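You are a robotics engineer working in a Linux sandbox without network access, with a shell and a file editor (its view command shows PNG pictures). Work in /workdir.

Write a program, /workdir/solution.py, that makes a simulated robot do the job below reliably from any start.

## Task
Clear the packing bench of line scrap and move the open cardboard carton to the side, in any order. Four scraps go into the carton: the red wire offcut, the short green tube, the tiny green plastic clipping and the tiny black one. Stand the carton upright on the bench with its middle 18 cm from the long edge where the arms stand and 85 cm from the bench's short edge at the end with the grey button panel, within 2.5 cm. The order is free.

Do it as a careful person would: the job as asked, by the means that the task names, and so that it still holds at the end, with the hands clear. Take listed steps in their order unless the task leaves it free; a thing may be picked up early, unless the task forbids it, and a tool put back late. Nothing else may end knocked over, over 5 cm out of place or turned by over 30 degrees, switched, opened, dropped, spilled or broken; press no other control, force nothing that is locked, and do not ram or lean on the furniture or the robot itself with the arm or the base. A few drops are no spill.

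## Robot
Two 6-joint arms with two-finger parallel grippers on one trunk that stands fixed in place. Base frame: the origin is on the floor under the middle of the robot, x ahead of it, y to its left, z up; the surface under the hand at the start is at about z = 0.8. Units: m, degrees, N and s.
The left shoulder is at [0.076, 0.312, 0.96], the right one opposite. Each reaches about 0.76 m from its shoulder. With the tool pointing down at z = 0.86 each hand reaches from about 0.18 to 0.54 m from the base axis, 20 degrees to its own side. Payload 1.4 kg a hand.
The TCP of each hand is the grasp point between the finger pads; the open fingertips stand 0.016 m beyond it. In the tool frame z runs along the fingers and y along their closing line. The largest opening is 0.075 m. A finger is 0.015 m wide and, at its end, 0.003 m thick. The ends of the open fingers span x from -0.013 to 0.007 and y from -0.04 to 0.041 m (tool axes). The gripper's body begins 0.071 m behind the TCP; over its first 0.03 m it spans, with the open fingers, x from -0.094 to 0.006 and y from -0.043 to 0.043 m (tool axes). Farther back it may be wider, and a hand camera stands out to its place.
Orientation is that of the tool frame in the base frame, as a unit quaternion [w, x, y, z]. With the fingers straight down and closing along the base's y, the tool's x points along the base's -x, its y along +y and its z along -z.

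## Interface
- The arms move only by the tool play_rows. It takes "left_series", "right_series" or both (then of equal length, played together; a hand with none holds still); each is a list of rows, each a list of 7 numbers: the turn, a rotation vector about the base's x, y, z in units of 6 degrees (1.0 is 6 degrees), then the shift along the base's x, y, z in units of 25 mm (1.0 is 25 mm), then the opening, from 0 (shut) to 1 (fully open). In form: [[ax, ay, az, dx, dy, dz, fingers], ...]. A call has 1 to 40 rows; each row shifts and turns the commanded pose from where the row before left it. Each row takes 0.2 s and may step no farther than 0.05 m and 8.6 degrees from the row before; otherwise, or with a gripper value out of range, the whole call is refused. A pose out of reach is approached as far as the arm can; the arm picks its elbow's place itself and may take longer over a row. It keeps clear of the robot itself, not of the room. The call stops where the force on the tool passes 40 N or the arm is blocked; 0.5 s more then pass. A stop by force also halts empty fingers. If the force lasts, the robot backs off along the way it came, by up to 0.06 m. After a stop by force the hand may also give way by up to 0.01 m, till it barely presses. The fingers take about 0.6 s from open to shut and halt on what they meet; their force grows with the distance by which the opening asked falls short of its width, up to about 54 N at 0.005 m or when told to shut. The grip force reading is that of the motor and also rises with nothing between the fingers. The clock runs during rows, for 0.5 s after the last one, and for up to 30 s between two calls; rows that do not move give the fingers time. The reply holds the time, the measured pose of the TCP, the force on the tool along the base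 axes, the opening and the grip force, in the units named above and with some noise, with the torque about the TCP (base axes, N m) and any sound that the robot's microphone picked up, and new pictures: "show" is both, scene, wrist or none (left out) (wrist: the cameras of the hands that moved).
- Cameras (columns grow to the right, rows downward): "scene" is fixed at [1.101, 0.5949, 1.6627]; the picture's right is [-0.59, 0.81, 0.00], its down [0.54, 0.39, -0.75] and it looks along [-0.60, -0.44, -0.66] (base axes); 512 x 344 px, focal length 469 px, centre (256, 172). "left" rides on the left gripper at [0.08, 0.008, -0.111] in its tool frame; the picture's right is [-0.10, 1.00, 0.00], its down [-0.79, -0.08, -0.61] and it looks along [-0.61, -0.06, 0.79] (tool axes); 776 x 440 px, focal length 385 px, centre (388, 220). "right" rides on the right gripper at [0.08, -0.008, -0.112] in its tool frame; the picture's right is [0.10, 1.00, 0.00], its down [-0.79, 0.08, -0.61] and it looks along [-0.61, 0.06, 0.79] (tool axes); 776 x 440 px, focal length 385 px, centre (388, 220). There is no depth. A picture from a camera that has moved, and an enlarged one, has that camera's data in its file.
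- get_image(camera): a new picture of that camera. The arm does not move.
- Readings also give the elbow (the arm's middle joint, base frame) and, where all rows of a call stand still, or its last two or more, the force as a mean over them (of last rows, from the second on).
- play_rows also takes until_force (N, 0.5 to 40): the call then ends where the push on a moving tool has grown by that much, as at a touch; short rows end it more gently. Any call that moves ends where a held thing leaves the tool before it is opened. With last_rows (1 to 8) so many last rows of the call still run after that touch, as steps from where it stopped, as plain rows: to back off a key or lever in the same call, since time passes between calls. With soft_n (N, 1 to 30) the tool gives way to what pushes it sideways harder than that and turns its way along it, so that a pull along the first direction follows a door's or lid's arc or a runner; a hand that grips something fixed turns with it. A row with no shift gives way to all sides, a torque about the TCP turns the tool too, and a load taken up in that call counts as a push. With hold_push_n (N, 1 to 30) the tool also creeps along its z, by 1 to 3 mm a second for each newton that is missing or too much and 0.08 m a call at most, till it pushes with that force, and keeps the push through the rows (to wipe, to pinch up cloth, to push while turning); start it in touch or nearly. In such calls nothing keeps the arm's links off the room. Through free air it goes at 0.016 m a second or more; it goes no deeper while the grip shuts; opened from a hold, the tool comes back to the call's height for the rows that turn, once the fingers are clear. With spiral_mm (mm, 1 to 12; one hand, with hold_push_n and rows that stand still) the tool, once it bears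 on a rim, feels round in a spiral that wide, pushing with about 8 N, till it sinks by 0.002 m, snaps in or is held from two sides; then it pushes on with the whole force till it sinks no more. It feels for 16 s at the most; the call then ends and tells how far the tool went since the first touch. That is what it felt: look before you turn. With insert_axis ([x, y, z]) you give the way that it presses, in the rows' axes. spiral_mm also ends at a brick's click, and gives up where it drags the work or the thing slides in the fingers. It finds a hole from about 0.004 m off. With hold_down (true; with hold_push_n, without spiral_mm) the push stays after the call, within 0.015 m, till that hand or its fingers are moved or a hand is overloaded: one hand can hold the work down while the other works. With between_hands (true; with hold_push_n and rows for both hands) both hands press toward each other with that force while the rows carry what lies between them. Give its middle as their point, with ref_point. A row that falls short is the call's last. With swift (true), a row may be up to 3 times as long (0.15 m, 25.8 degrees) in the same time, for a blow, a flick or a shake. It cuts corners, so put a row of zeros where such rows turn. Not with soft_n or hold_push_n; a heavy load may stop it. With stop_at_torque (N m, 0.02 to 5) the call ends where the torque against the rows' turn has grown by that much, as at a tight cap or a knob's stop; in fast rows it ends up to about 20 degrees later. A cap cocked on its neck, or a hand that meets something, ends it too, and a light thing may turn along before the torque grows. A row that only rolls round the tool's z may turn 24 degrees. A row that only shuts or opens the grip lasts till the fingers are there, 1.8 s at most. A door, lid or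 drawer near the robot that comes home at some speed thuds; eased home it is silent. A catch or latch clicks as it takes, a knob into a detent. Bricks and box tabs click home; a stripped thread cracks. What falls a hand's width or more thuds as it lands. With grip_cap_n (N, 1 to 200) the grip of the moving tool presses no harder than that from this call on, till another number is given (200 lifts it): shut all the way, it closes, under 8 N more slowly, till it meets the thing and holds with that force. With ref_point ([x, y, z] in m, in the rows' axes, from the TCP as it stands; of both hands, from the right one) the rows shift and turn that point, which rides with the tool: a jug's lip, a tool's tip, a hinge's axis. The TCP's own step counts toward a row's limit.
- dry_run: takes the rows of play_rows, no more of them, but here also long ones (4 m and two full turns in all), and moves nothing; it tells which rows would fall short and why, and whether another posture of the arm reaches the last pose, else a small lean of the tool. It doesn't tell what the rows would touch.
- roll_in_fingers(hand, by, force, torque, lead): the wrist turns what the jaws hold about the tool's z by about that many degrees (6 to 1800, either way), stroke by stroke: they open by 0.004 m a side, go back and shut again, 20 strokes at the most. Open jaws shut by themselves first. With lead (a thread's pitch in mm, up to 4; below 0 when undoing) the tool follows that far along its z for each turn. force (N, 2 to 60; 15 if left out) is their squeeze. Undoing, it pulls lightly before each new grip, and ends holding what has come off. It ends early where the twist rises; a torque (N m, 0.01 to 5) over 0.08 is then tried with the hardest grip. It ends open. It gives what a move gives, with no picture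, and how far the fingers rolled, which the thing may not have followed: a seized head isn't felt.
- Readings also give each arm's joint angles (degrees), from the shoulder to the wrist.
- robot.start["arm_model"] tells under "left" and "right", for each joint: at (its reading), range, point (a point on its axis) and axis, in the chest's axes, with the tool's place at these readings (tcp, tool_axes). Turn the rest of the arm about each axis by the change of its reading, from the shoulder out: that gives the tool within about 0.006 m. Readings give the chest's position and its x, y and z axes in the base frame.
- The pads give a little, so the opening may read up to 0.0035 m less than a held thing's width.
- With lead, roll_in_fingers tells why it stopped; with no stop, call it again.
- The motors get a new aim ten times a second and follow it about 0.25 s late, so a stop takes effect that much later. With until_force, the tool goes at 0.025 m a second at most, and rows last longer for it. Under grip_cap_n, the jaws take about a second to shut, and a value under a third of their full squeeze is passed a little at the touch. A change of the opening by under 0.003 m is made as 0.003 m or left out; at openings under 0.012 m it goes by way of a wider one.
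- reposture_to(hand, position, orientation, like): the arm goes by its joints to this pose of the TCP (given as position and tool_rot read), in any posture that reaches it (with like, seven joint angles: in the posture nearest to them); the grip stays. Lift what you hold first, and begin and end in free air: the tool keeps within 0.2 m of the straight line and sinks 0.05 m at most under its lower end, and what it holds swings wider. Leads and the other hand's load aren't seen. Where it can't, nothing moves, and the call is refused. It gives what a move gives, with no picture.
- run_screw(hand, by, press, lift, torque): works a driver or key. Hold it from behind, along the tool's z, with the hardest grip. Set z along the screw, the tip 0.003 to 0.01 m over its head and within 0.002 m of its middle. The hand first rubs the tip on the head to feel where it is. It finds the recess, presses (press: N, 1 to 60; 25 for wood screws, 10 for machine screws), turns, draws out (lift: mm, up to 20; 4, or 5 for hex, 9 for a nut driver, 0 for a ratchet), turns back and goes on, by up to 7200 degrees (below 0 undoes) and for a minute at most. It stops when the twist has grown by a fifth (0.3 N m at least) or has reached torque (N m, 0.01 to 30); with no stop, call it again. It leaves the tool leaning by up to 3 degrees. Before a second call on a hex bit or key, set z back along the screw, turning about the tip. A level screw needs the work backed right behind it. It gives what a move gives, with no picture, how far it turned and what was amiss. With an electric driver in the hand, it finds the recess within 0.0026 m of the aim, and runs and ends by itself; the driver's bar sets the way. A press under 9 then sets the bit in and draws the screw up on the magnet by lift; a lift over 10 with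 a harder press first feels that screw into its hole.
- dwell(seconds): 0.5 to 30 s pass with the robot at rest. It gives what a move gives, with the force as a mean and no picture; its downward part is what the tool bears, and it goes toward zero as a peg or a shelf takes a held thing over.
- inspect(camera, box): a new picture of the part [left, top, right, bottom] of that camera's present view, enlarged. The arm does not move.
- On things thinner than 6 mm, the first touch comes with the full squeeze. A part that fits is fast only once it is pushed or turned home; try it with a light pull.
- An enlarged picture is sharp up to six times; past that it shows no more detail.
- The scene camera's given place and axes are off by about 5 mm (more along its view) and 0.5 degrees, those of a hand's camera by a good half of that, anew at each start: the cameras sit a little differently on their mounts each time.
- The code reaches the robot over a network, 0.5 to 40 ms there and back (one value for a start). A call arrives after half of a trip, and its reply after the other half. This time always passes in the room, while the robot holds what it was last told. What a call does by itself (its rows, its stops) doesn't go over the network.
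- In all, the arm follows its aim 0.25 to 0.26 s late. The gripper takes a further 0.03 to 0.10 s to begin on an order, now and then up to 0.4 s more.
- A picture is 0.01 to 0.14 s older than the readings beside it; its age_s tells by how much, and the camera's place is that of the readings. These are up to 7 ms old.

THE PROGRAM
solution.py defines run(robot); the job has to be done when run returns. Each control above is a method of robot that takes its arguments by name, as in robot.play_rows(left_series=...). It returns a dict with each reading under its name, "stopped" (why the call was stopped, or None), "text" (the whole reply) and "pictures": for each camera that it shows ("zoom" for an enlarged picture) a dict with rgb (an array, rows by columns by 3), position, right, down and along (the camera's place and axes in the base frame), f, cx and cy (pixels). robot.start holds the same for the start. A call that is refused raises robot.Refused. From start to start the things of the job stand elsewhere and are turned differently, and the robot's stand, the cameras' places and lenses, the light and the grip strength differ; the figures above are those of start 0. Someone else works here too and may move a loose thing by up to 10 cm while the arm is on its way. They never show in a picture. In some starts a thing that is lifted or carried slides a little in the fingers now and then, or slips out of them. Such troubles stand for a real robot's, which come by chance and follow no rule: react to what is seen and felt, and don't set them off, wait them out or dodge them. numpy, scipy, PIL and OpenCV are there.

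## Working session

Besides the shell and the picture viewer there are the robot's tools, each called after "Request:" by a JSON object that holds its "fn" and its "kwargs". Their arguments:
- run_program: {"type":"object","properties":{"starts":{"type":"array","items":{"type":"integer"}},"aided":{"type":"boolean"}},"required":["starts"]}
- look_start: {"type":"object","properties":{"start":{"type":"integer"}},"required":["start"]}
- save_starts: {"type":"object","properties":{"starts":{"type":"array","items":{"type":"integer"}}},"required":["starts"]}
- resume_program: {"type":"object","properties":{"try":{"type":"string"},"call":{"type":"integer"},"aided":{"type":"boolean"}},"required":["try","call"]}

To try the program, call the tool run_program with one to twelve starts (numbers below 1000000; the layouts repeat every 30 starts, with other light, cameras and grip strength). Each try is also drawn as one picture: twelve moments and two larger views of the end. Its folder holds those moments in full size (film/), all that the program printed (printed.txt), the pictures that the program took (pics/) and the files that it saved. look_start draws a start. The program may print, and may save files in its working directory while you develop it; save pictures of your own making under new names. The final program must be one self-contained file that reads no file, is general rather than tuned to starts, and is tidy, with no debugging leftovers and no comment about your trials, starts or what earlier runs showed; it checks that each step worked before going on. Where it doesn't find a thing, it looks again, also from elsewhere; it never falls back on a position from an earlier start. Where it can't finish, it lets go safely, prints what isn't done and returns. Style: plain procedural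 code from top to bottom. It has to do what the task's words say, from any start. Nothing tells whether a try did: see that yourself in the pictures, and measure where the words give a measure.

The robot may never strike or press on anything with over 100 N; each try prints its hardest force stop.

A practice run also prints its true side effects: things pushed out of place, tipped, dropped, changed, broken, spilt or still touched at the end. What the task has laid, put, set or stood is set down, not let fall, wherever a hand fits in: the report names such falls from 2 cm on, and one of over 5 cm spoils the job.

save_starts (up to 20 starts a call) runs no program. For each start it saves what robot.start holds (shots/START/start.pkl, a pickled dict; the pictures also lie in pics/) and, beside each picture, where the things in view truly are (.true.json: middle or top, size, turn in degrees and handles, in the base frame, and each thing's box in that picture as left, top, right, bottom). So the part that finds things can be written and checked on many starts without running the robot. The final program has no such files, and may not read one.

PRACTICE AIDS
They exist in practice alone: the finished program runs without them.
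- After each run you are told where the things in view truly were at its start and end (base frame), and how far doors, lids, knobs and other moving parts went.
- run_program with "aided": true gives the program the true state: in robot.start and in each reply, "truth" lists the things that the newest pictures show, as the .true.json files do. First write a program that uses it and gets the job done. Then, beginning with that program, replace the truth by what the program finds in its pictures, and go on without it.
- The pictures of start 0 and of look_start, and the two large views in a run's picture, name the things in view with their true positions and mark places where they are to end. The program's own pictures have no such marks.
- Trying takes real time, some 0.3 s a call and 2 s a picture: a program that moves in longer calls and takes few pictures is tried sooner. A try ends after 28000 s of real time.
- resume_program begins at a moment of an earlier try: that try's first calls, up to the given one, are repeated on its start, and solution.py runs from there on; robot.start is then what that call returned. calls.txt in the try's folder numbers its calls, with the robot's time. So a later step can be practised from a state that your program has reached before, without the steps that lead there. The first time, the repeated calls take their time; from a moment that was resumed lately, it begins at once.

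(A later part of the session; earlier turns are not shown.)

View /workdir/runs/010_start2/film.png

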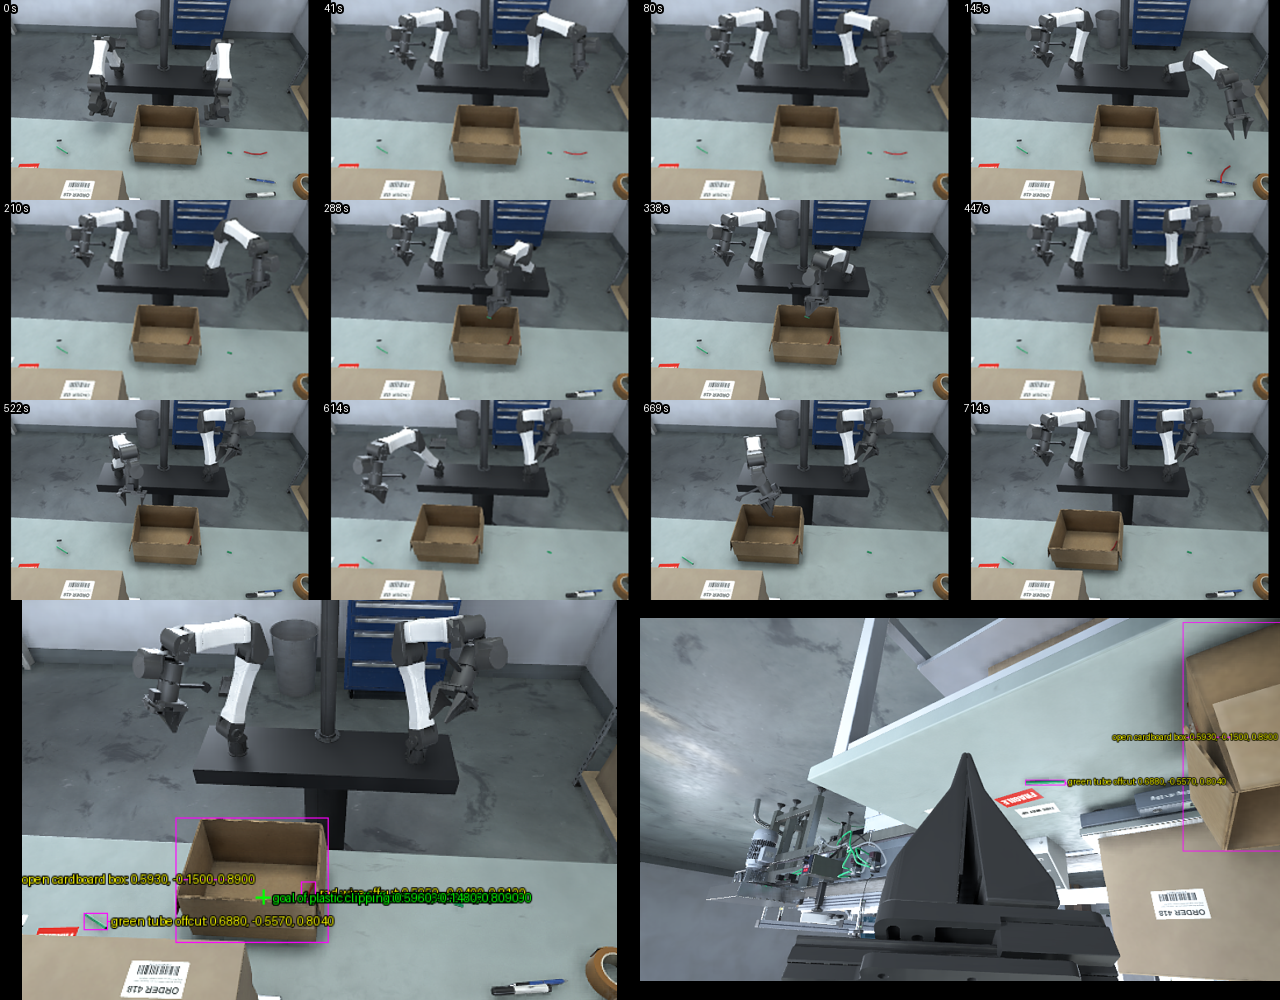

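```bash
cd /workdir && wc -l src/*.py && cat src/a_head.py src/b_kin.py src/c_move.py src/d_view.py
```

```text
   49 src/a_head.py
  145 src/b_kin.py
   54 src/c_move.py
  149 src/d_view.py
   39 src/e_bench.py
   92 src/f_scrap.py
   54 src/g_carton.py
  189 src/h_plan.py
  131 src/i_look.py
  157 src/j_act.py
 1059 total
"""Put four scraps into the open carton and stand the carton at its place on the bench.

Lengths are in metres and angles in degrees, in the robot's base frame.
"""
import itertools

import cv2
import numpy as np
from scipy import ndimage
from scipy.spatial.transform import Rotation

BENCH_Z = 0.8
FROM_LONG_EDGE = 0.18
FROM_SHORT_EDGE = 0.85
TOLERANCE = 0.025
WORK_AREA = np.array([0.5, 0.0]), np.array([0.3, 0.85])

CARTON_HALF = np.array([0.116, 0.157])
RIM_Z = BENCH_Z + 0.18
# The carton's foot, the hem of its folded-down flaps and its rim: how far out from the rim, how high.
OUTLINE = np.array([[-0.004, BENCH_Z], [0.016, RIM_Z - 0.1], [0.0, RIM_Z]])

SCRAPS = {
    "red wire": {"colour": "red", "length": 0.123},
    "green clipping": {"colour": "green", "length": 0.025},
    "green tube": {"colour": "green", "length": 0.08},
    "black clipping": {"colour": "black", "length": 0.025},
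}

FULL_OPENING = 0.075
PINCH_OPENING = 0.042
TRAVEL_Z = RIM_Z + 0.08
HAND_MIDDLE = np.array([-0.03, 0, -0.11])
CAMERA_AT = np.array([0.08, 0, -0.111])
CLEAR_SIGHT = np.array([-0.326, 0, 0.946])
DOWN = np.diag([-1.0, 1.0, -1.0])
JOINTS = [0, 1, 3, 4, 5, 6]
OUTWARD = {"left": 1, "right": -1}

JOINT_MARGIN = 4
LEAST_GAP = 0.008
CARTON_GRIP = 20
SCRAP_GRIP = 35

# Raised poses (swing, reach, lean, spin, tilt) from which a hand sees its side of the bench.
PARKED = (40, 0.2, 26, 0, 0)
SURVEY = [(-35, 0.22, 26, 0, 0), (-25, 0.36, 26, -50, 10), (0, 0.26, 26, -40, -15), (5, 0.18, 26, 0, 0),
          (-15, 0.34, 24, 60, -10), (-10, 0.36, 24, 105, 10), (20, 0.4, 26, 80, 0), (45, 0.46, 32, 60, -10),
          (45, 0.46, 30, 10, 0), (55, 0.45, 30, -50, 10), (45, 0.4, 26, -105, -10), (45, 0.3, 26, -45, -10), PARKED]

# ---------------------------------------------------------------- geometry

def turn(axis, degrees):
    """Rotation matrix about "x", "y" or "z"; a stack of them for an array of angles."""
    return Rotation.from_euler(axis, degrees, degrees=True).as_matrix()


def from_vector(degrees):
    return Rotation.from_rotvec(degrees, degrees=True).as_matrix()


def to_vector(matrix):
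    return Rotation.from_matrix(matrix).as_rotvec(degrees=True)


def heading(vector):
    return np.degrees(np.arctan2(vector[..., 1], vector[..., 0]))


def direction(degrees):
    angle = np.radians(degrees)
    return np.stack([np.cos(angle), np.sin(angle)], axis=-1)


def wrap(degrees, period=360):
    return (degrees + period / 2) % period - period / 2


def grid(*axes):
    return np.array(list(itertools.product(*axes)), float)


def attitude(yaw, lean, tilt=0.0):
    """Tool axes: fingers down, leaning toward the heading yaw, their closing line tilted."""
    return turn("z", yaw) @ turn("y", -lean) @ turn("x", tilt) @ DOWN


# ---------------------------------------------------------------- arm model

def make_arm(start, side):
    model = start["arm_model"][side]
    chest = np.array(start["chest position"])
    axes = np.array(model["axis"])[JOINTS]
    points = np.array(model["point"])[JOINTS] + chest
    tcp = np.array(model["tcp"]) + chest
    tool = Rotation.from_matrix(np.array(model["tool_axes"]).T).as_matrix()
    wrist = points[5] + axes[5] * ((points[4] - points[5]) @ axes[5])
    arm = {
        "side": side,
        "axes": axes / np.linalg.norm(axes, axis=1, keepdims=True),
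        "points": points,
        "home": np.array(model["at"])[JOINTS],
        "range": np.array(model["range"])[JOINTS],
        "tcp": tcp,
        "tool": tool,
        "wrist": (wrist - tcp) @ tool,
        "links": np.linalg.norm(np.diff([*points[1:4], wrist], axis=0), axis=1),
        "offsets": np.zeros(6),
        "sag": np.zeros(6),
        "mount": np.zeros(6),
        "opening": FULL_OPENING,
        "reading": start,
    }
    arm["command"] = read_pose(arm, start)
    arm["ahead"] = arm["home"] * [0, 1, 1, 1, 1, 0]
    arm["ahead_levers"] = levers(arm, arm["ahead"])
    arm["home_angles"] = link_angles(arm, tcp, tool)
    nudged = [link_angles(arm, *forward(arm, arm["home"] + step)[:2]) for step in np.eye(6)]
    arm["signs"] = np.sign(np.diag(nudged - arm["home_angles"]))
    return arm


def forward(arm, joints):
    """Position and axes of the tool, and each joint's axis as a point and a direction."""
    rotation, shift, hinges = np.eye(3), np.zeros(3), []
    steps = from_vector(arm["axes"] * (joints - arm["home"])[:, None])
    for step, point, axis in zip(steps, arm["points"], arm["axes"]):
        hinges.append([rotation @ point + shift, rotation @ axis])
        rotation = rotation @ step
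        shift = hinges[-1][0] - rotation @ point
    return rotation @ arm["tcp"] + shift, rotation @ arm["tool"], np.array(hinges)


def levers(arm, joints):
    """The lever of the hand's weight about each joint."""
    position, axes, hinges = forward(arm, joints)
    return np.cross(hinges[:, 1], position + axes @ HAND_MIDDLE - hinges[:, 0])[:, 2]


def link_angles(arm, position, axes):
    """The six angles between the links at a tool pose or a stack of them; nan out of reach."""
    base, shoulder = arm["points"][:2]
    upper, fore, hand = arm["links"]
    wrist = position + axes @ arm["wrist"] - base
    swing = heading(wrist)
    local = np.swapaxes(turn("z", swing), -1, -2) @ axes
    pitch = np.arctan2(local[..., 0, 2], -local[..., 2, 2])
    out = np.hypot(wrist[..., 0], wrist[..., 1]) - np.linalg.norm((shoulder - base)[:2]) - hand * np.sin(pitch)
    up = wrist[..., 2] + base[2] - shoulder[2] + hand * np.cos(pitch)
    with np.errstate(invalid="ignore"):
        bend = np.arccos((out ** 2 + up ** 2 - upper ** 2 - fore ** 2) / (2 * upper * fore))
    rise = np.arctan2(up, out) + np.arctan2(fore * np.sin(bend), upper + fore * np.cos(bend))
    nose = np.cos(pitch)[..., None] * local[..., 0, :] + np.sin(pitch)[..., None] * local[..., 2, :]
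    spin = np.arctan2(nose[..., 1], -nose[..., 0])
    sideways = np.arcsin(local[..., 1, 2])
    return np.degrees(np.stack([np.radians(swing), rise, bend, pitch - rise + bend, sideways, spin], axis=-1))


def anchor(arm):
    """How far the joint offsets alone would move the TCP straight ahead, where its reading holds."""
    return forward(arm, arm["ahead"] + arm["offsets"])[0] - forward(arm, arm["ahead"])[0]


def inverse(arm, position, axes):
    """Joint readings that bring the tool truly to a pose or a stack of them."""
    angles = link_angles(arm, position + anchor(arm), axes)
    return arm["home"] + arm["signs"] * (angles - arm["home_angles"]) - arm["offsets"]


def joint_room(arm, joints):
    """Degrees left to the nearest joint limit; negative out of reach."""
    low, high = arm["range"].T
    room = np.minimum(joints - low, high - joints) - np.abs(arm["offsets"])
    return np.nan_to_num(room, nan=-90).min(axis=-1)


def read_pose(arm, reading):
    w, x, y, z = reading[arm["side"] + "_tool_rot"]
    return np.array(reading[arm["side"] + "_position"]), Rotation.from_quat([x, y, z, w]).as_matrix()


def read_joints(arm, reading):
    return np.array(reading[arm["side"] + "_joint angles"])[JOINTS]


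def true_pose(arm, reading=None):
    """The tool's pose as read, corrected for the joints' offsets and sag."""
    reading = reading or arm["reading"]
    joints = read_joints(arm, reading)
    sag = arm["sag"] * (arm["ahead_levers"] - levers(arm, joints))
    position, axes, _ = forward(arm, joints + arm["offsets"] + sag)
    rounding = read_pose(arm, reading)[0] - forward(arm, joints)[0]
    return position + rounding - anchor(arm), axes



# ---------------------------------------------------------------- moving

def send(robot, arm, steps, **options):
    """Play steps (turn in degrees, shift in metres). Returns why the arm stopped, or None."""
    steps = np.array(steps, float)
    rows = np.c_[steps[:, :3] / 6, steps[:, 3:] / 0.025, np.full(len(steps), arm["opening"] / FULL_OPENING)]
    for first in range(0, len(rows), 40):
        arm["reading"] = robot.play_rows(**{arm["side"] + "_series": rows[first:first + 40].tolist()}, **options)
        if arm["reading"]["stopped"]:
            arm["command"] = read_pose(arm, arm["reading"])
            return arm["reading"]["stopped"]
    for step in steps:
        arm["command"] = arm["command"][0] + step[3:], from_vector(step[:3]) @ arm["command"][1]
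    return None


def move(robot, arm, goals, speed=0.04, **options):
    """Run through joint goals, at most speed metres a row, and ease to rest. Returns why it stopped, or None."""
    steps = [np.zeros(6)]
    position, axes = arm["command"]
    joints = read_joints(arm, arm["reading"])
    for goal in (goal for goal in goals if np.isfinite(goal).all()):
        way = [forward(arm, between)[:2] for between in np.linspace(joints, goal, 9)]
        shifts = [np.linalg.norm(b[0] - a[0]) / speed for a, b in zip(way, way[1:])]
        turns = [np.linalg.norm(to_vector(b[1] @ a[1].T)) / min(7.5, 400 * speed) for a, b in zip(way, way[1:])]
        for between in np.linspace(joints, goal, int(8 * max(shifts + turns)) + 2)[1:]:
            next_position, next_axes, _ = forward(arm, between)
            step = np.r_[to_vector(next_axes @ axes.T), next_position - position]
            parts = int(max(np.linalg.norm(step[:3]) / 8.4, np.linalg.norm(step[3:]) / 0.048)) + 1
            steps += [step / parts] * parts
            position, axes = next_position, next_axes
        joints = goal
    return send(robot, arm, steps[1:-1] + [share * steps[-1] for share in (0.55, 0.3, 0.15, 0)], **options)


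def set_fingers(robot, arm, opening, **options):
    """Open or shut the fingers on the spot. Returns the width that they end at."""
    arm["opening"] = opening
    send(robot, arm, np.zeros((4, 6)), **options)
    return finger_width(arm)


def finger_width(arm):
    return arm["reading"][arm["side"] + "_gripper_width"]


def raised(arm, swing, reach, lean, spin=0.0, tilt=0.0):
    """A pose above the carton's rim, or a stack of them; the angles count toward the arm's own side."""
    sign = OUTWARD[arm["side"]]
    place = arm["points"][0, :2] + np.expand_dims(reach, -1) * direction(sign * swing)
    axes = attitude(sign * swing, lean, sign * tilt) @ turn("z", -sign * spin)
    return np.insert(place, 2, TRAVEL_Z, axis=-1), axes

# ---------------------------------------------------------------- cameras

def make_view(picture):
    axes = np.array([picture["right"], picture["down"], picture["along"]]).T
    return {
        "rgb": picture["rgb"],
        "position": np.array(picture["position"]),
        "axes": Rotation.from_matrix(axes).as_matrix(),
        "f": picture["f"],
        "centre": np.array([picture["cx"], picture["cy"]]) - 0.5,
        "blind": np.zeros(picture["rgb"].shape[:2], bool),
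    }


def project(view, points):
    """Pixels and depths of points."""
    local = (points - view["position"]) @ view["axes"]
    depth = local[..., 2]
    return view["f"] * local[..., :2] / np.maximum(depth, 1e-3)[..., None] + view["centre"], depth


def rays(view, pixels):
    """Unit rays through pixels, in the camera's own axes."""
    local = np.c_[(pixels - view["centre"]) / view["f"], np.ones(len(pixels))]
    return local / np.linalg.norm(local, axis=1, keepdims=True)


def outline_mask(view, points):
    """The pixels covered by the convex body round the points."""
    mask = np.zeros(view["blind"].shape, np.uint8)
    pixels, depth = project(view, points)
    if depth.min() < 0.01:
        shares = np.linspace(0, 1, 20)[:, None, None, None]
        pixels, depth = project(view, (points + shares * (points[:, None] - points)).reshape(-1, 3))
    if (depth >= 0.01).sum() > 2:
        corners = np.round(pixels[depth >= 0.01] * 16).astype(np.int32)
        cv2.fillConvexPoly(mask, cv2.convexHull(corners), 1, shift=4)
    return mask > 0


def hand_parts(opening, margin):
    """Corners of the two fingers and of the gripper's body in the tool frame."""
    parts = []
    for sign in (1, -1):
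        across = sign * (opening / 2 + np.array([[-margin, 0.004 + margin], [-margin, 0.024 + margin]]))
        parts.append(np.r_[grid([-0.007, 0.007 + margin], across[0], [0.016 + margin]),
                           grid([-0.094, 0.007 + margin], across[1], [-0.056])])
    half = max(0.05, opening / 2 + 0.024) + margin
    return parts + [grid([-0.094, 0.008 + margin], [-half, half], [-0.09, -0.056 + margin])]


def camera_pose(arm, reading):
    """Where the hand's camera truly was at a reading."""
    view = make_view(reading["pictures"][arm["side"]])
    read_position, read_axes, _ = forward(arm, read_joints(arm, reading))
    position, axes = true_pose(arm, reading)
    on_tool = (view["position"] - read_pose(arm, reading)[0]) @ read_axes + arm["mount"][:3]
    return position + axes @ on_tool, axes @ read_axes.T @ view["axes"] @ from_vector(arm["mount"][3:])


def hand_view(arm, reading, margin=0.003):
    view = make_view(reading["pictures"][arm["side"]])
    view["position"], view["axes"] = camera_pose(arm, reading)
    position, axes = true_pose(arm, reading)
    for part in hand_parts(reading[arm["side"] + "_gripper_width"], margin):
        view["blind"] |= outline_mask(view, position + part @ axes.T)
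    return view


def scene_view(arms, picture):
    view = make_view(picture)
    cube = grid([-0.05, 0.05], [-0.05, 0.05], [-0.05, 0.05])
    for arm in arms:
        position, axes, hinges = forward(arm, read_joints(arm, arm["reading"]))
        chain = [*hinges[:4, 0], position + axes @ arm["wrist"], position + axes @ HAND_MIDDLE]
        parts = [np.r_[one + cube, two + cube] for one, two in zip(chain, chain[1:])]
        parts += [position + part @ axes.T for part in hand_parts(arm["opening"], 0.012)]
        for part in parts:
            view["blind"] |= outline_mask(view, part)
    return view


def top_view(view, middle, half, scale, height):
    """The picture redrawn as a plan of a level plane: colours, what is seen, each pixel's place."""
    xs, ys = (np.arange(m - h, m + h, scale) for m, h in zip(middle, np.broadcast_to(half, 2)))
    places = np.stack([*np.meshgrid(xs, ys, indexing="ij"), np.full((len(xs), len(ys)), height)], axis=-1)
    pixels, depth = project(view, places)
    pixels = np.clip(pixels, -9, 9999).astype(np.float32)
    colours = cv2.remap(view["rgb"], pixels, None, cv2.INTER_LINEAR, borderMode=cv2.BORDER_REPLICATE)
    seen = cv2.remap(np.uint8(~view["blind"]), pixels, None, cv2.INTER_NEAREST) > 0
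    return colours, seen & (depth > 0.02), places[..., :2]


# ---------------------------------------------------------------- calibration

def match_features(views):
    """For the spots that two pictures share: both pictures' numbers and both pixels."""
    sift = cv2.SIFT_create(1500, contrastThreshold=0.015, enable_precise_upscale=True)
    features = []
    for view in views:
        grey = cv2.cvtColor(view["rgb"], cv2.COLOR_RGB2GRAY)
        spots, looks = sift.detectAndCompute(grey, np.uint8(~view["blind"]) * 255)
        features.append((np.array([spot.pt for spot in spots]), looks))
    matches = []
    for i, j in itertools.combinations(range(len(views)), 2):
        if min(len(features[i][0]), len(features[j][0])) < 2:
            continue
        best = {}
        for first, second in cv2.BFMatcher().knnMatch(features[i][1], features[j][1], k=2):
            if first.distance < min(0.75 * second.distance, best.get(first.trainIdx, (np.inf,))[0]):
                best[first.trainIdx] = first.distance, first.queryIdx
        matches += [[i, j, *features[i][0][a], *features[j][0][b]] for b, (_, a) in best.items()]
    matches = np.array(matches).reshape(-1, 6)
    return matches[np.linalg.norm(matches[:, 2:4] - matches[:, 4:], axis=1) > 15]


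def calibrate(arm, readings):
    """Fit the joints' offsets and sag and the camera's seat so that rays to one spot meet.

    Returns how many matched spots the fit explains to within a pixel.
    """
    views = [hand_view(arm, reading, margin=0.008) for reading in readings]
    matches = match_features(views)
    one, two = matches[:, :2].T.astype(int)
    rays_one, rays_two = rays(views[0], matches[:, 2:4]), rays(views[0], matches[:, 4:])
    spread = np.array([0.4, 0.4, 0.5, 3, 3, 3] + [0, 3, 3, 3, 2, 0] + [0.003] * 3 + [0.25] * 3)

    def misses(guess):
        arm["offsets"], arm["sag"], arm["mount"] = np.split(guess * spread, 3)
        positions, axes = map(np.array, zip(*[camera_pose(arm, reading) for reading in readings]))
        a = np.einsum("nij,nj->ni", axes[one], rays_one)
        b = np.einsum("nij,nj->ni", axes[two], rays_two)
        baseline = positions[two] - positions[one]
        normal_a, normal_b = np.cross(baseline, a), np.cross(baseline, b)
        size = np.sqrt((normal_a ** 2).sum(axis=1) + (normal_b ** 2).sum(axis=1) + 1e-12)
        return views[0]["f"] * (normal_a * b).sum(axis=1) / size

    pair = one * len(views) + two
    guess, identity = np.zeros(len(spread)), np.eye(len(spread))
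    for width in (30, 20, 12, 8, 5, 3, 2, 1.5, 1.5, 1.5):
        miss = misses(guess)
        slopes = np.array([misses(guess + 0.01 * step) - miss for step in identity]).T / 0.01
        trust = 1 / (1 + (miss / width) ** 2) ** 2
        weight = trust / width ** 2 / (1 + np.bincount(pair, trust)[pair] / 15)
        normal = slopes.T @ (slopes * weight[:, None]) + identity
        guess -= np.linalg.solve(normal, slopes.T @ (weight * miss) + guess)
    return int((np.abs(misses(guess)) < 1).sum())
```

```bash
cd /workdir && cat src/e_bench.py src/f_scrap.py src/g_carton.py
```

```text
# ---------------------------------------------------------------- finding the bench's edges

def edge_strength(views, middle, half, scale):
    """A plan of how sharply the colour changes along x and along y, as the pictures agree on it."""
    total, count = 0.0, 0.0
    for view in views:
        colours, seen, places = top_view(view, middle, half, scale, BENCH_Z)
        light = np.log(cv2.GaussianBlur(colours.astype(np.float32), (0, 0), 1) + 12)
        along_x, along_y = (np.linalg.norm(slope, axis=-1) for slope in np.gradient(light, axis=(0, 1)))
        sharp = np.maximum(np.stack([along_x - along_y, along_y - along_x]), 0)
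        distance = np.linalg.norm(places - view["position"][:2], axis=-1)
        weight = ndimage.binary_erosion(seen, iterations=3) / (1 + (distance / 0.3) ** 4)
        total = total + weight * sharp / (sharp + 0.04)
        count = count + weight
    return total, count


def find_goal(views):
    """The carton's place and the bench's heading, from the corner at the button panel's end; or None."""
    middle, half, scale = np.array([0.47, -0.76]), np.array([0.3, 0.44]), 0.002
    total, count = edge_strength(views, middle, half, scale)

    def best_line(across, origin, angles, offsets, stretch):
        lines = grid(angles, offsets)
        normal, course = direction(lines[:, 0] + 90 * across), direction(lines[:, 0] + 90 * (1 - across))
        feet = origin + lines[:, 1:] * normal
        cells = ((feet[:, None] + stretch[:, None] * course[:, None] - middle + half) / scale).T
        strength, seen = (ndimage.map_coordinates(plan, cells, order=1).mean(axis=0) for plan in (total[across], count))
        score = strength / (seen + 0.2)
        return lines[score.argmax(), 0], feet[score.argmax()], score.max()

    angle, foot, long_score = best_line(0, np.array([0.35, -0.6]), np.arange(-8, 8, 0.2),
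                                        np.arange(-0.14, 0.14, 0.001), np.linspace(-0.27, 0.27, 80))
    _, corner, short_score = best_line(1, foot, [angle], np.arange(-0.55, -0.2, 0.001), np.linspace(0.01, 0.2, 60))
    if long_score < 0.3 or short_score < 0.15:
        return None
    return corner + FROM_LONG_EDGE * direction(angle) + FROM_SHORT_EDGE * direction(angle + 90), angle

# ---------------------------------------------------------------- finding the scraps

def colour_masks(colours):
    """Red, green and black pixels of a plan, and those as plain as their surroundings."""
    light = np.log(cv2.GaussianBlur(colours, (0, 0), 0.8) + 12.0)
    ground = cv2.medianBlur(cv2.resize(colours, None, fx=0.5, fy=0.5, interpolation=cv2.INTER_AREA), 25)
    red, green, blue = np.moveaxis(light - np.log(cv2.resize(ground, colours.shape[1::-1]) + 12.0), -1, 0)
    masks = {
        "red": red - green > 0.35,
        "green": (green - red > 0.3) & (green - blue > 0.05),
        "black": (np.maximum(red, green) < -0.45) & (np.abs(red - green) < 0.35),
    }
    plain = (np.abs(green + 0.08) < 0.26) & (np.abs(red - green) < 0.12) & (np.abs(blue - green) < 0.15)
    return masks, plain


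def principal_axis(points):
    return np.linalg.eigh(np.cov(points.T))[1][:, 1]


def likeness(colour, length, thickness, plainness):
    """The weight of a sighting. Much on the bench is black, so a black blob has to match closely."""
    if colour != "black":
        return plainness
    return plainness ** 10 * np.exp(-((length - 0.0255) / 0.006) ** 2 - ((thickness - 0.0108) / 0.003) ** 2)


def spot_scraps(view, middle, half):
    """The scraps that a picture shows whole: grasp point, heading and what else lies near each."""
    colours, seen, places = top_view(view, middle, half, 0.001, BENCH_Z + 0.004)
    seen &= np.linalg.norm(places - view["position"][:2], axis=-1) < 2.2 * (view["position"][2] - BENCH_Z)
    masks, plain = colour_masks(colours)
    vivid = ndimage.binary_dilation(masks["red"] | masks["green"], iterations=3)
    found = []
    for colour, mask in masks.items():
        labels, _ = ndimage.label(mask & seen, np.ones((3, 3)))
        for number, box in enumerate(ndimage.find_objects(labels), 1):
            box = tuple(slice(max(0, part.start - 45), part.stop + 45) for part in box)
            blob = labels[box] == number
            if not 120 < blob.sum() < 3000:
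                continue
            gap = ndimage.distance_transform_edt(~blob)
            ring = (gap > 4) & (gap < 10) & seen[box]
            if not seen[box][gap < 2.5].all() or ring.sum() < 50:
                continue
            plainness = (plain[box] | vivid[box])[ring].mean()
            points = places[box][blob]
            along = points @ principal_axis(points)
            length = np.ptp(along)
            thickness = blob.sum() * 1e-6 / length
            core = points[np.abs(along - (along.min() + along.max()) / 2) < 0.02]
            for name, kind in SCRAPS.items():
                if kind["colour"] == colour and 0.75 * kind["length"] < length < kind["length"] + 0.016 \
                        and 0.005 < thickness < 0.018 and plainness > 0.7:
                    found.append({"name": name, "at": core.mean(axis=0), "heading": heading(principal_axis(core)),
                                  "weight": likeness(colour, length, thickness, plainness),
                                  "clutter": places[box][seen[box] & ~plain[box] & (gap > 7)][::8]})
    return found


def agree_on(sightings, name):
    """The scrap of that name where most pictures show it, or None."""
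    own = [sighting for sighting in sightings if sighting["name"] == name]
    groups = [[other for other in own if np.linalg.norm(other["at"] - one["at"]) < 0.02] for one in own]
    group = max(groups, key=lambda group: sum(one["weight"] for one in group), default=[])
    weights = [one["weight"] for one in group]
    if sum(weights) < 0.8:
        return None
    return {
        "name": name,
        "at": np.average([one["at"] for one in group], axis=0, weights=weights),
        "heading": heading(np.average([direction(2 * one["heading"]) for one in group], axis=0, weights=weights)) / 2,
        "clutter": np.concatenate([one["clutter"] for one in group]),
    }


def sight_close(view, scrap):
    """Where a close picture shows the part of a scrap round its expected grasp point; or None."""
    kind = SCRAPS[scrap["name"]]
    colours, seen, places = top_view(view, scrap["at"], 0.07, 0.001, BENCH_Z + 0.004)
    labels, count = ndimage.label(colour_masks(colours)[0][kind["colour"]] & seen, np.ones((3, 3)))
    course = direction(scrap["heading"])
    parts = []
    for number in range(1, count + 1):
        points = places[labels == number]
        if kind["length"] > 0.04:
            points = points[np.abs((points - scrap["at"]) @ course) < 0.018]
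        if 120 < len(points) < 700:
            parts.append({"at": points.mean(axis=0), "heading": heading(principal_axis(points))})
    near = [part for part in parts if np.linalg.norm(part["at"] - scrap["at"]) < 0.025]
    return min(near, key=lambda part: np.linalg.norm(part["at"] - scrap["at"]), default=None)


# ---------------------------------------------------------------- finding the carton

def brownness(view):
    """How much like cardboard each pixel is, from 0 to 1; nan where the robot hides the room."""
    red, _, blue = np.moveaxis(cv2.GaussianBlur(view["rgb"].astype(np.float32), (0, 0), 0.7), -1, 0)
    brown = np.clip((red - blue) / (red + blue + 10) / 0.16, 0, 1)
    return np.where(view["blind"], np.nan, brown)


def outline_contrast(view, brown, poses, step):
    """For carton poses (x, y, yaw): by how much each side is browner inside its outline than outside."""
    outs, heights = OUTLINE.T
    shifts = step * np.array([-1, -0.6, -0.2, 0.2, 0.6, 1])
    sides = []
    for side in range(4):
        normal, course = direction(poses[:, 2] + 90 * side), direction(poses[:, 2] + 90 * side + 90)
        depth, half = np.roll(CARTON_HALF, side)
        beside = ((view["position"][:2] - poses[:, :2]) * normal).sum(axis=1, keepdims=True) - depth
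        ring = ((outs - beside) / (view["position"][2] - heights)).argmax(axis=1)
        across = (depth + outs[ring, None] + shifts)[:, None, :, None] * normal[:, None, None]
        along = np.linspace(-0.85, 0.85, 10)[:, None, None] * half * course[:, None, None]
        places = poses[:, None, None, :2] + across + along
        points = np.concatenate([places, np.broadcast_to(heights[ring, None, None, None], places[..., :1].shape)], -1)
        pixels, distance = project(view, points)
        samples = ndimage.map_coordinates(brown, pixels.T[::-1], order=1, cval=np.nan).T
        samples[distance < 0.02] = np.nan
        sides.append(np.nan_to_num(samples[..., :3].mean(axis=-1) - samples[..., 3:].mean(axis=-1)).mean(axis=1))
    return np.array(sides).T


def fit_carton(views, guess, span, turn_span=21):
    """The carton's pose within span of a guess, or None unless two adjoining sides show clearly."""
    browns = [brownness(view) for view in views]
    pose = guess
    for reach, step, turn_reach in ((span, 0.02, turn_span), (0.024, 0.008, 8), (0.009, 0.003, 3), (0.003, 0.001, 1)):
        shifts = step * np.arange(-round(reach / step), round(reach / step) + 1)
        turns = np.linspace(-turn_reach, turn_reach, max(7, 2 * turn_reach // 7 + 1))
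        poses = pose + grid(shifts, shifts, turns)
        contrast = np.array([outline_contrast(view, brown, poses, 1.5 * step + 0.004) for view, brown in zip(views, browns)])
        best = (contrast.sum(axis=(0, 2)) - np.linalg.norm(poses[:, :2] - guess[:2], axis=1)).argmax()
        pose = poses[best]
    sides = contrast[:, best].max(axis=0)
    return pose if min(sides[::2].max(), sides[1::2].max()) > 0.25 else None


def without_carton(view, carton):
    """The view with the carton's walls blotted out; its floor stays."""
    corners = grid([-1, 1], [-1, 1])
    foot, hem, rim = (np.insert(from_carton_frame(corners * (CARTON_HALF + out + 0.003), carton), 2, height, axis=1)
                      for out, height in OUTLINE)
    walls = outline_mask(view, np.r_[foot, hem, rim]) & ~(outline_mask(view, foot) & outline_mask(view, rim))
    return {**view, "blind": view["blind"] | walls}
```

```bash
cd /workdir && cat src/h_plan.py src/i_look.py
```

```text
# ---------------------------------------------------------------- planning

def shortfall(value, wanted):
    return np.maximum(1 - value / wanted, 0) ** 2


def in_carton_frame(points, carton):
    return (points[..., :2] - carton[:2]) @ turn("z", carton[2])[:2, :2]


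def from_carton_frame(points, carton):
    return points @ turn("z", -carton[2])[:2, :2] + carton[:2]


def carton_gap(points, carton):
    """How far points lie outside the carton's rim, seen from above; negative inside it."""
    beyond = np.abs(in_carton_frame(points, carton)) - CARTON_HALF
    return np.linalg.norm(np.maximum(beyond, 0), axis=-1) + np.minimum(beyond.max(axis=-1), 0)


def hand_balls(opening):
    """Balls (x, y, z, radius; tool frame) that fill the fingers, the gripper and its camera."""
    lines = [([-0.044, 0, -0.11, 0.036], [-0.044, 0, -0.166, 0.04]), ([0.02, 0, -0.12, 0.012], [*CAMERA_AT, 0.022])]
    for sign in (1, -1):
        tip = [0, sign * (opening / 2 + 0.002), 0.008, 0.009]
        lines += [(tip, [x, sign * (opening / 2 + 0.01), -0.055, 0.014]) for x in (-0.004, -0.082)]
        lines += [([-0.075, sign * 0.028, -0.085, 0.024], [-0.012, sign * 0.028, -0.085, 0.024])]
    return np.concatenate([np.linspace(start, end, 3) for start, end in lines])


def clearance(arm, positions, axes, balls, carton):
    """The least gap between the carton's walls and the balls, wrist and forearm, at a stack of poses."""
    swing, rise, bend, nod = link_angles(arm, positions, axes).T[:4]

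    def pointing(elevation):
        level, up = direction(elevation).T
        return np.c_[level[:, None] * direction(swing), up]

    wrist = positions + axes @ arm["wrist"]
    knuckle = wrist + arm["links"][2] * pointing(nod + rise - bend + 90)
    links = [wrist + length * pointing(nod + rise - bend) for length in (0.04, 0.075)]
    links += [knuckle - length * pointing(rise - bend) for length in (0, 0.05, 0.1, 0.15)]
    centres = np.concatenate([positions + np.einsum("nij,bj->bni", axes, balls[:, :3]), links])
    radii = np.r_[balls[:, 3], 0.03, 0.03, 0.045, 0.04, 0.035, 0.035]
    beside = np.maximum(np.abs(carton_gap(centres, carton) - 0.004) - 0.012, 0)
    return (np.hypot(beside, np.maximum(centres[..., 2] - RIM_Z, 0)) - radii[:, None]).min(axis=0)


def ways_up(arm, positions, axes):
    """From a stack of poses straight up to the travel height, leaning out and drawing in as the reach demands.

    Returns positions, axes and joints, by step and pose; the joints are nan where they are out of reach.
    """
    outward = np.insert(direction(heading(positions - arm["points"][0])), 2, 0, axis=-1)
    give = np.zeros((len(positions), 1))
    steps = []
    for heights in np.linspace(positions[:, 2], TRAVEL_Z, 7):
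        places, turned, joints = positions.copy(), axes.copy(), np.zeros((len(positions), 6))
        short = np.arange(len(positions))
        for _ in range(5):
            places[short] = np.c_[positions[short, :2], heights[short]] - 0.0015 * give[short] * outward[short]
            turned[short] = from_vector(give[short] * np.cross(outward[short], [0, 0, 1])) @ axes[short]
            joints[short] = inverse(arm, places[short], turned[short])
            short = short[joint_room(arm, joints[short]) < JOINT_MARGIN]
            if len(short) == 0:
                break
            give[short] += 3
        joints[short] = np.nan
        steps.append((places, turned, joints))
    return [np.array(part) for part in zip(*steps)]


def best_way(arm, positions, axes, costs, balls, carton):
    """Of the poses, the cheapest that the hand can come down to past the carton's walls; or None."""
    room = joint_room(arm, inverse(arm, positions, axes))
    able = (room > JOINT_MARGIN) & (clearance(arm, positions, axes, balls, carton) > LEAST_GAP)
    if not able.any():
        return None
    positions, axes = positions[able], axes[able]
    places, turned, joints = ways_up(arm, positions, axes)
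    gaps = np.min([clearance(arm, *step, balls, carton) for step in zip(places, turned)], axis=0)
    costs = costs[able] + 8 * shortfall(gaps, 0.035) + 3 * shortfall(room[able], 20)
    costs = np.where((gaps > LEAST_GAP) & np.isfinite(joints).all(axis=(0, 2)), costs, np.inf)
    best = costs.argmin()
    if np.isinf(costs[best]):
        return None
    return {"position": positions[best], "axes": axes[best], "way": joints[:, best], "cost": costs[best]}


def tip_drop(axes, opening):
    """How far the lowest fingertip lies below the TCP."""
    tips = grid([-0.005, 0.006], [-opening / 2 - 0.003, opening / 2 + 0.003], [0.016])
    return -(axes[..., 2, :] @ tips.T).min(axis=-1)


def plan_grasp(arm, scrap, carton):
    """The way down to a scrap, with the fingers on either side of it and off whatever lies near."""
    short = SCRAPS[scrap["name"]]["length"] < 0.04
    twists = [-15, 0, 15, 90] if short else np.arange(-40, 41, 10)
    flip, twist, lean, tilt = grid([0, 180], twists, np.arange(0, 41, 5), np.arange(-25, 26, 5)).T
    axes = attitude(scrap["heading"] + flip + twist, lean, tilt)
    positions = np.insert(scrap["at"] - 0.012 * axes[:, :2, 2], 2, BENCH_Z + tip_drop(axes, PINCH_OPENING), axis=1)
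    costs = np.where(twist == 90, 2.5, (twist / 20) ** 2) + ((lean - 12) / 18) ** 2 + (tilt / 11) ** 2
    if len(scrap["clutter"]):
        tips = [scrap["at"] + sign * (PINCH_OPENING / 2 + 0.004) * axes[:, :2, 1] for sign in (1, -1)]
        room = np.min([np.linalg.norm(tip[:, None] - scrap["clutter"], axis=-1).min(axis=1) for tip in tips], axis=0)
        costs += 5 * shortfall(room, 0.018)
    return best_way(arm, positions, axes, costs, hand_balls(PINCH_OPENING), carton)


def plan_drop(arm, held, carton, taken):
    """The way down to a free spot on the carton's floor; held is the scrap's two ends in the tool frame."""
    swing = heading(carton - arm["points"][0])
    x, y, spin, lean, tilt = grid(np.linspace(-0.03, 0.06, 4), np.linspace(-0.1, 0.1, 9), np.arange(-100, 101, 20),
                                  [5, 15, 25, 35], [-15, 0, 15]).T
    axes = attitude(swing + spin, lean, tilt)
    ends = -(axes[:, 2] @ held.T)
    heights = BENCH_Z + 0.004 + np.maximum(tip_drop(axes, 0.01), ends.max(axis=1) + 0.004)
    spots = np.c_[x, y]
    costs = (np.ptp(ends, axis=1) / 0.018) ** 2 + ((lean - 15) / 25) ** 2 + (tilt / 20) ** 2
    for spot in taken:
        costs += 2 * shortfall(np.linalg.norm(spots - spot, axis=1), 0.07)
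    balls = np.r_[hand_balls(PINCH_OPENING), np.c_[held, [0.012, 0.012]]]
    return best_way(arm, np.c_[from_carton_frame(spots, carton), heights], axes, costs, balls, carton)


def scrap_ends(scrap):
    half = SCRAPS[scrap["name"]]["length"] / 2 * direction(scrap["heading"])
    return np.array([scrap["at"] + half, scrap["at"] - half])


def held_ends(scrap, axes):
    """The scrap's ends in the tool frame, once fingers with these axes have shut on it and turned it square."""
    half = SCRAPS[scrap["name"]]["length"] / 2 * np.r_[direction(heading(axes[:, 1]) + 90), 0]
    return np.array([half, -half]) @ axes + [0, 0, 0.012]


def plan_slide(arm, carton, target):
    """The ways down to the carton's wall, along the bench and up again; or None."""
    poses = np.linspace(carton, target, 6)
    plans = []
    for side, along, flip, lean in grid(range(4), [-0.07, -0.04, 0.04, 0.07], [-90, 90], [10, 20, 30, 40]):
        spot = np.array([np.roll(CARTON_HALF, int(side))[0], along]) @ turn("z", -90 * side)[:2, :2]
        positions = np.array([np.r_[from_carton_frame(spot, pose), RIM_Z - 0.018] for pose in poses])
        axes = attitude(poses[:, 2] + 90 * side + flip, lean)
        slide = inverse(arm, positions, axes)
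        room = joint_room(arm, np.r_[slide, inverse(arm, positions + [0, 0, 0.04], axes)]).min()
        if room > JOINT_MARGIN and OUTWARD[arm["side"]] * direction(carton[2] + 90 * side)[1] > 0.6:
            ways = ways_up(arm, positions[[0, -1]], axes[[0, -1]])[2]
            cost = (lean / 25) ** 2 + (along / 0.07) ** 2 + 3 * shortfall(room, 20)
            if np.isfinite(ways).all():
                plans.append({"arm": arm, "way": ways[:, 0], "slide": slide, "cost": cost})
    return min(plans, key=lambda plan: plan["cost"], default=None)


def choose_place(arm, world, scraps):
    """Where the carton should stand for this arm to pick these scraps up and to reach its floor."""
    carton, goal = world["carton"], world["goal"]
    lying = np.concatenate([scrap_ends(scrap) for scrap in world["scraps"].values()])
    inward, leftward = direction(world["heading"]), direction(world["heading"] + 90)
    places = [np.r_[goal[:2] + a * inward + b * leftward, goal[2]]
              for a, b in grid([0, -0.04, -0.08], np.arange(-0.05, 0.41, 0.05))]

    def cost(place):
        total = 2 * np.linalg.norm(place[:2] - goal[:2]) + 1.5 * (np.linalg.norm(place[:2] - goal[:2]) > 0.02)
        if place is not carton:
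            swept = np.min([carton_gap(lying, pose) for pose in np.linspace(carton, place, 8)], axis=0)
            total += 1.5 + 20 * (swept < np.minimum(carton_gap(lying, carton) - 0.005, 0.025)).any()
            total += shortfall((place[:2] - goal[:2]) @ inward + FROM_LONG_EDGE, 0.2) * 4
        for scrap in scraps:
            grasp = plan_grasp(arm, scrap, place)
            drop = grasp and plan_drop(arm, held_ends(scrap, grasp["axes"]), place, [])
            total += grasp["cost"] + drop["cost"] if drop else 40
        return total

    near = [place for place in places if np.linalg.norm(place[:2] - arm["points"][0, :2]) < 0.58]
    return min([carton] + near, key=cost)


def plan_look(arm, point, spin):
    """Joints of a raised pose from which the hand's camera has a point in clear view."""
    positions, axes = raised(arm, *grid(np.arange(-45, 61, 5), np.arange(0.18, 0.53, 0.02), np.arange(5, 41, 5)).T, spin)
    joints = inverse(arm, positions, axes)
    sight = np.einsum("ni,nij->nj", point - positions, axes) - CAMERA_AT
    distance = np.linalg.norm(sight, axis=1)
    miss = np.linalg.norm(sight / distance[:, None] - CLEAR_SIGHT, axis=1)
    return joints[((miss / 0.12) ** 2 + distance / 0.1 + 1000 * (joint_room(arm, joints) < 8)).argmin()]


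# ---------------------------------------------------------------- looking

def lift_clear(robot, arm):
    """Bring the hand straight up to the travel height. Returns why it stopped, or None."""
    position, axes = true_pose(arm)
    if position[2] > TRAVEL_Z - 0.02:
        return None
    way = ways_up(arm, position[None], axes[None])[2][1:, 0]
    return move(robot, arm, way[np.isfinite(way).all(axis=1)], speed=0.025)


def park(robot, arm):
    parked = inverse(arm, *raised(arm, *PARKED))
    if np.abs(read_joints(arm, arm["reading"]) - parked).max() > 8:
        lift_clear(robot, arm)
        move(robot, arm, [parked])


def make_ready(robot, arms, arm):
    """Raise this arm's hand, and take the other arm out of its way."""
    lift_clear(robot, arm)
    for other in arms:
        if other is not arm:
            park(robot, other)


def take_pictures(robot, arms, arm, goals):
    """The readings, each with the hand's picture, at these joint goals."""
    make_ready(robot, arms, arm)
    arm["opening"] = 0.0
    readings = []
    for goal in goals:
        if not move(robot, arm, [goal], show="wrist"):
            readings.append(arm["reading"])
    return readings


def survey(robot, arms, arm):
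    """Look over this arm's side of the bench, and calibrate the arm by what it sees. Returns the views."""
    readings = []
    for swing in (0, 6):
        goals = [inverse(arm, *raised(arm, pose[0] + swing, *pose[1:])) for pose in SURVEY]
        readings += take_pictures(robot, arms, arm, goals)
        if len(readings) > 1 and calibrate(arm, readings) > 100:
            break
    return [hand_view(arm, reading) for reading in readings]


def look_at(robot, arms, arm, point, spins):
    goals = [plan_look(arm, np.r_[point, BENCH_Z], spin) for spin in spins]
    return [hand_view(arm, reading) for reading in take_pictures(robot, arms, arm, goals)]


def look_from_above(robot, arms, world):
    view = scene_view(arms, robot.get_image(camera="scene")["pictures"]["scene"])
    view["position"][:2] += world["scene_shift"]
    return view


def nearest_arm(arms, point):
    return min(arms, key=lambda arm: np.linalg.norm(point[:2] - arm["points"][0, :2]))


def measure_carton(robot, arms, arm, world):
    """Update the carton's pose from new pictures. False where it isn't found."""
    for spins, span in (((35, -35), 0.14), ((70, 0, -70), 0.3)):
        front = world["carton"][:2] - 0.06 * direction(heading(world["carton"] - arm["points"][0]))
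        views = look_at(robot, arms, arm, front, spins) + [look_from_above(robot, arms, world)]
        pose = fit_carton(views, world["carton"], span)
        if pose is not None:
            world["carton"] = pose
            return True
    return False


def carton_has_moved(robot, arms, arm, world):
    """Check the carton's pose against the hand's last picture and the scene; update it where it differs."""
    views = [hand_view(arm, arm["reading"]), look_from_above(robot, arms, world)]
    pose = fit_carton(views, world["carton"], 0.14)
    if pose is None or (np.abs(pose - world["carton"]) < [0.018, 0.018, 6]).all():
        return False
    world["carton"] = pose
    return True


def note_scraps(world, views, names, middle, half):
    """Enter the named scraps that the views show, as lying on the bench or as packed."""
    sightings = [one for view in views for one in spot_scraps(without_carton(view, world["carton"]), middle, half)]
    edge = world["goal"][:2] @ direction(world["heading"]) - FROM_LONG_EDGE
    sightings = [one for one in sightings if one["at"] @ direction(world["heading"]) > edge]
    for name in names:
        scrap = agree_on(sightings, name)
        if scrap and carton_gap(scrap["at"], world["carton"]) < -0.005:
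            world["packed"][name] = in_carton_frame(scrap["at"], world["carton"])
        elif scrap:
            world["scraps"][name] = scrap


def search_scrap(robot, arms, world, name):
    """Look for a scrap round its last place, then in the carton, then all over the bench."""
    world["scraps"].pop(name, None)
    spots = [world["last_seen"].get(name), world["carton"][:2]]
    for spot in (spot for spot in spots if spot is not None):
        note_scraps(world, look_at(robot, arms, nearest_arm(arms, spot), spot, (90, 30, -30, -90)), [name], spot, 0.25)
        if name in world["scraps"] or name in world["packed"]:
            return
    views = [view for arm in arms for view in survey(robot, arms, arm)]
    note_scraps(world, views, [name], *WORK_AREA)


def map_bench(robot, arms):
    """Find the carton, its goal and the scraps. Returns None where the carton or the bench's corner isn't seen."""
    views = []
    for _ in range(2):
        views += [view for arm in arms for view in survey(robot, arms, arm)]
        goal = find_goal(views)
        carton = fit_carton(views, np.array([0.5, 0, 0]), 0.34, turn_span=84)
        if goal is not None and carton is not None:
            break
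    else:
        return None
    place, bench_heading = goal
    world = {"carton": carton, "heading": bench_heading, "scene_shift": np.zeros(2), "scraps": {}, "packed": {},
             "goal": np.r_[place, carton[2] + wrap(bench_heading - carton[2], 90)], "last_seen": {}}
    from_above = fit_carton([look_from_above(robot, arms, world)], carton, 0.02)
    if from_above is not None:
        world["scene_shift"] = (carton - from_above)[:2]
    note_scraps(world, views, SCRAPS, *WORK_AREA)
    return world
```

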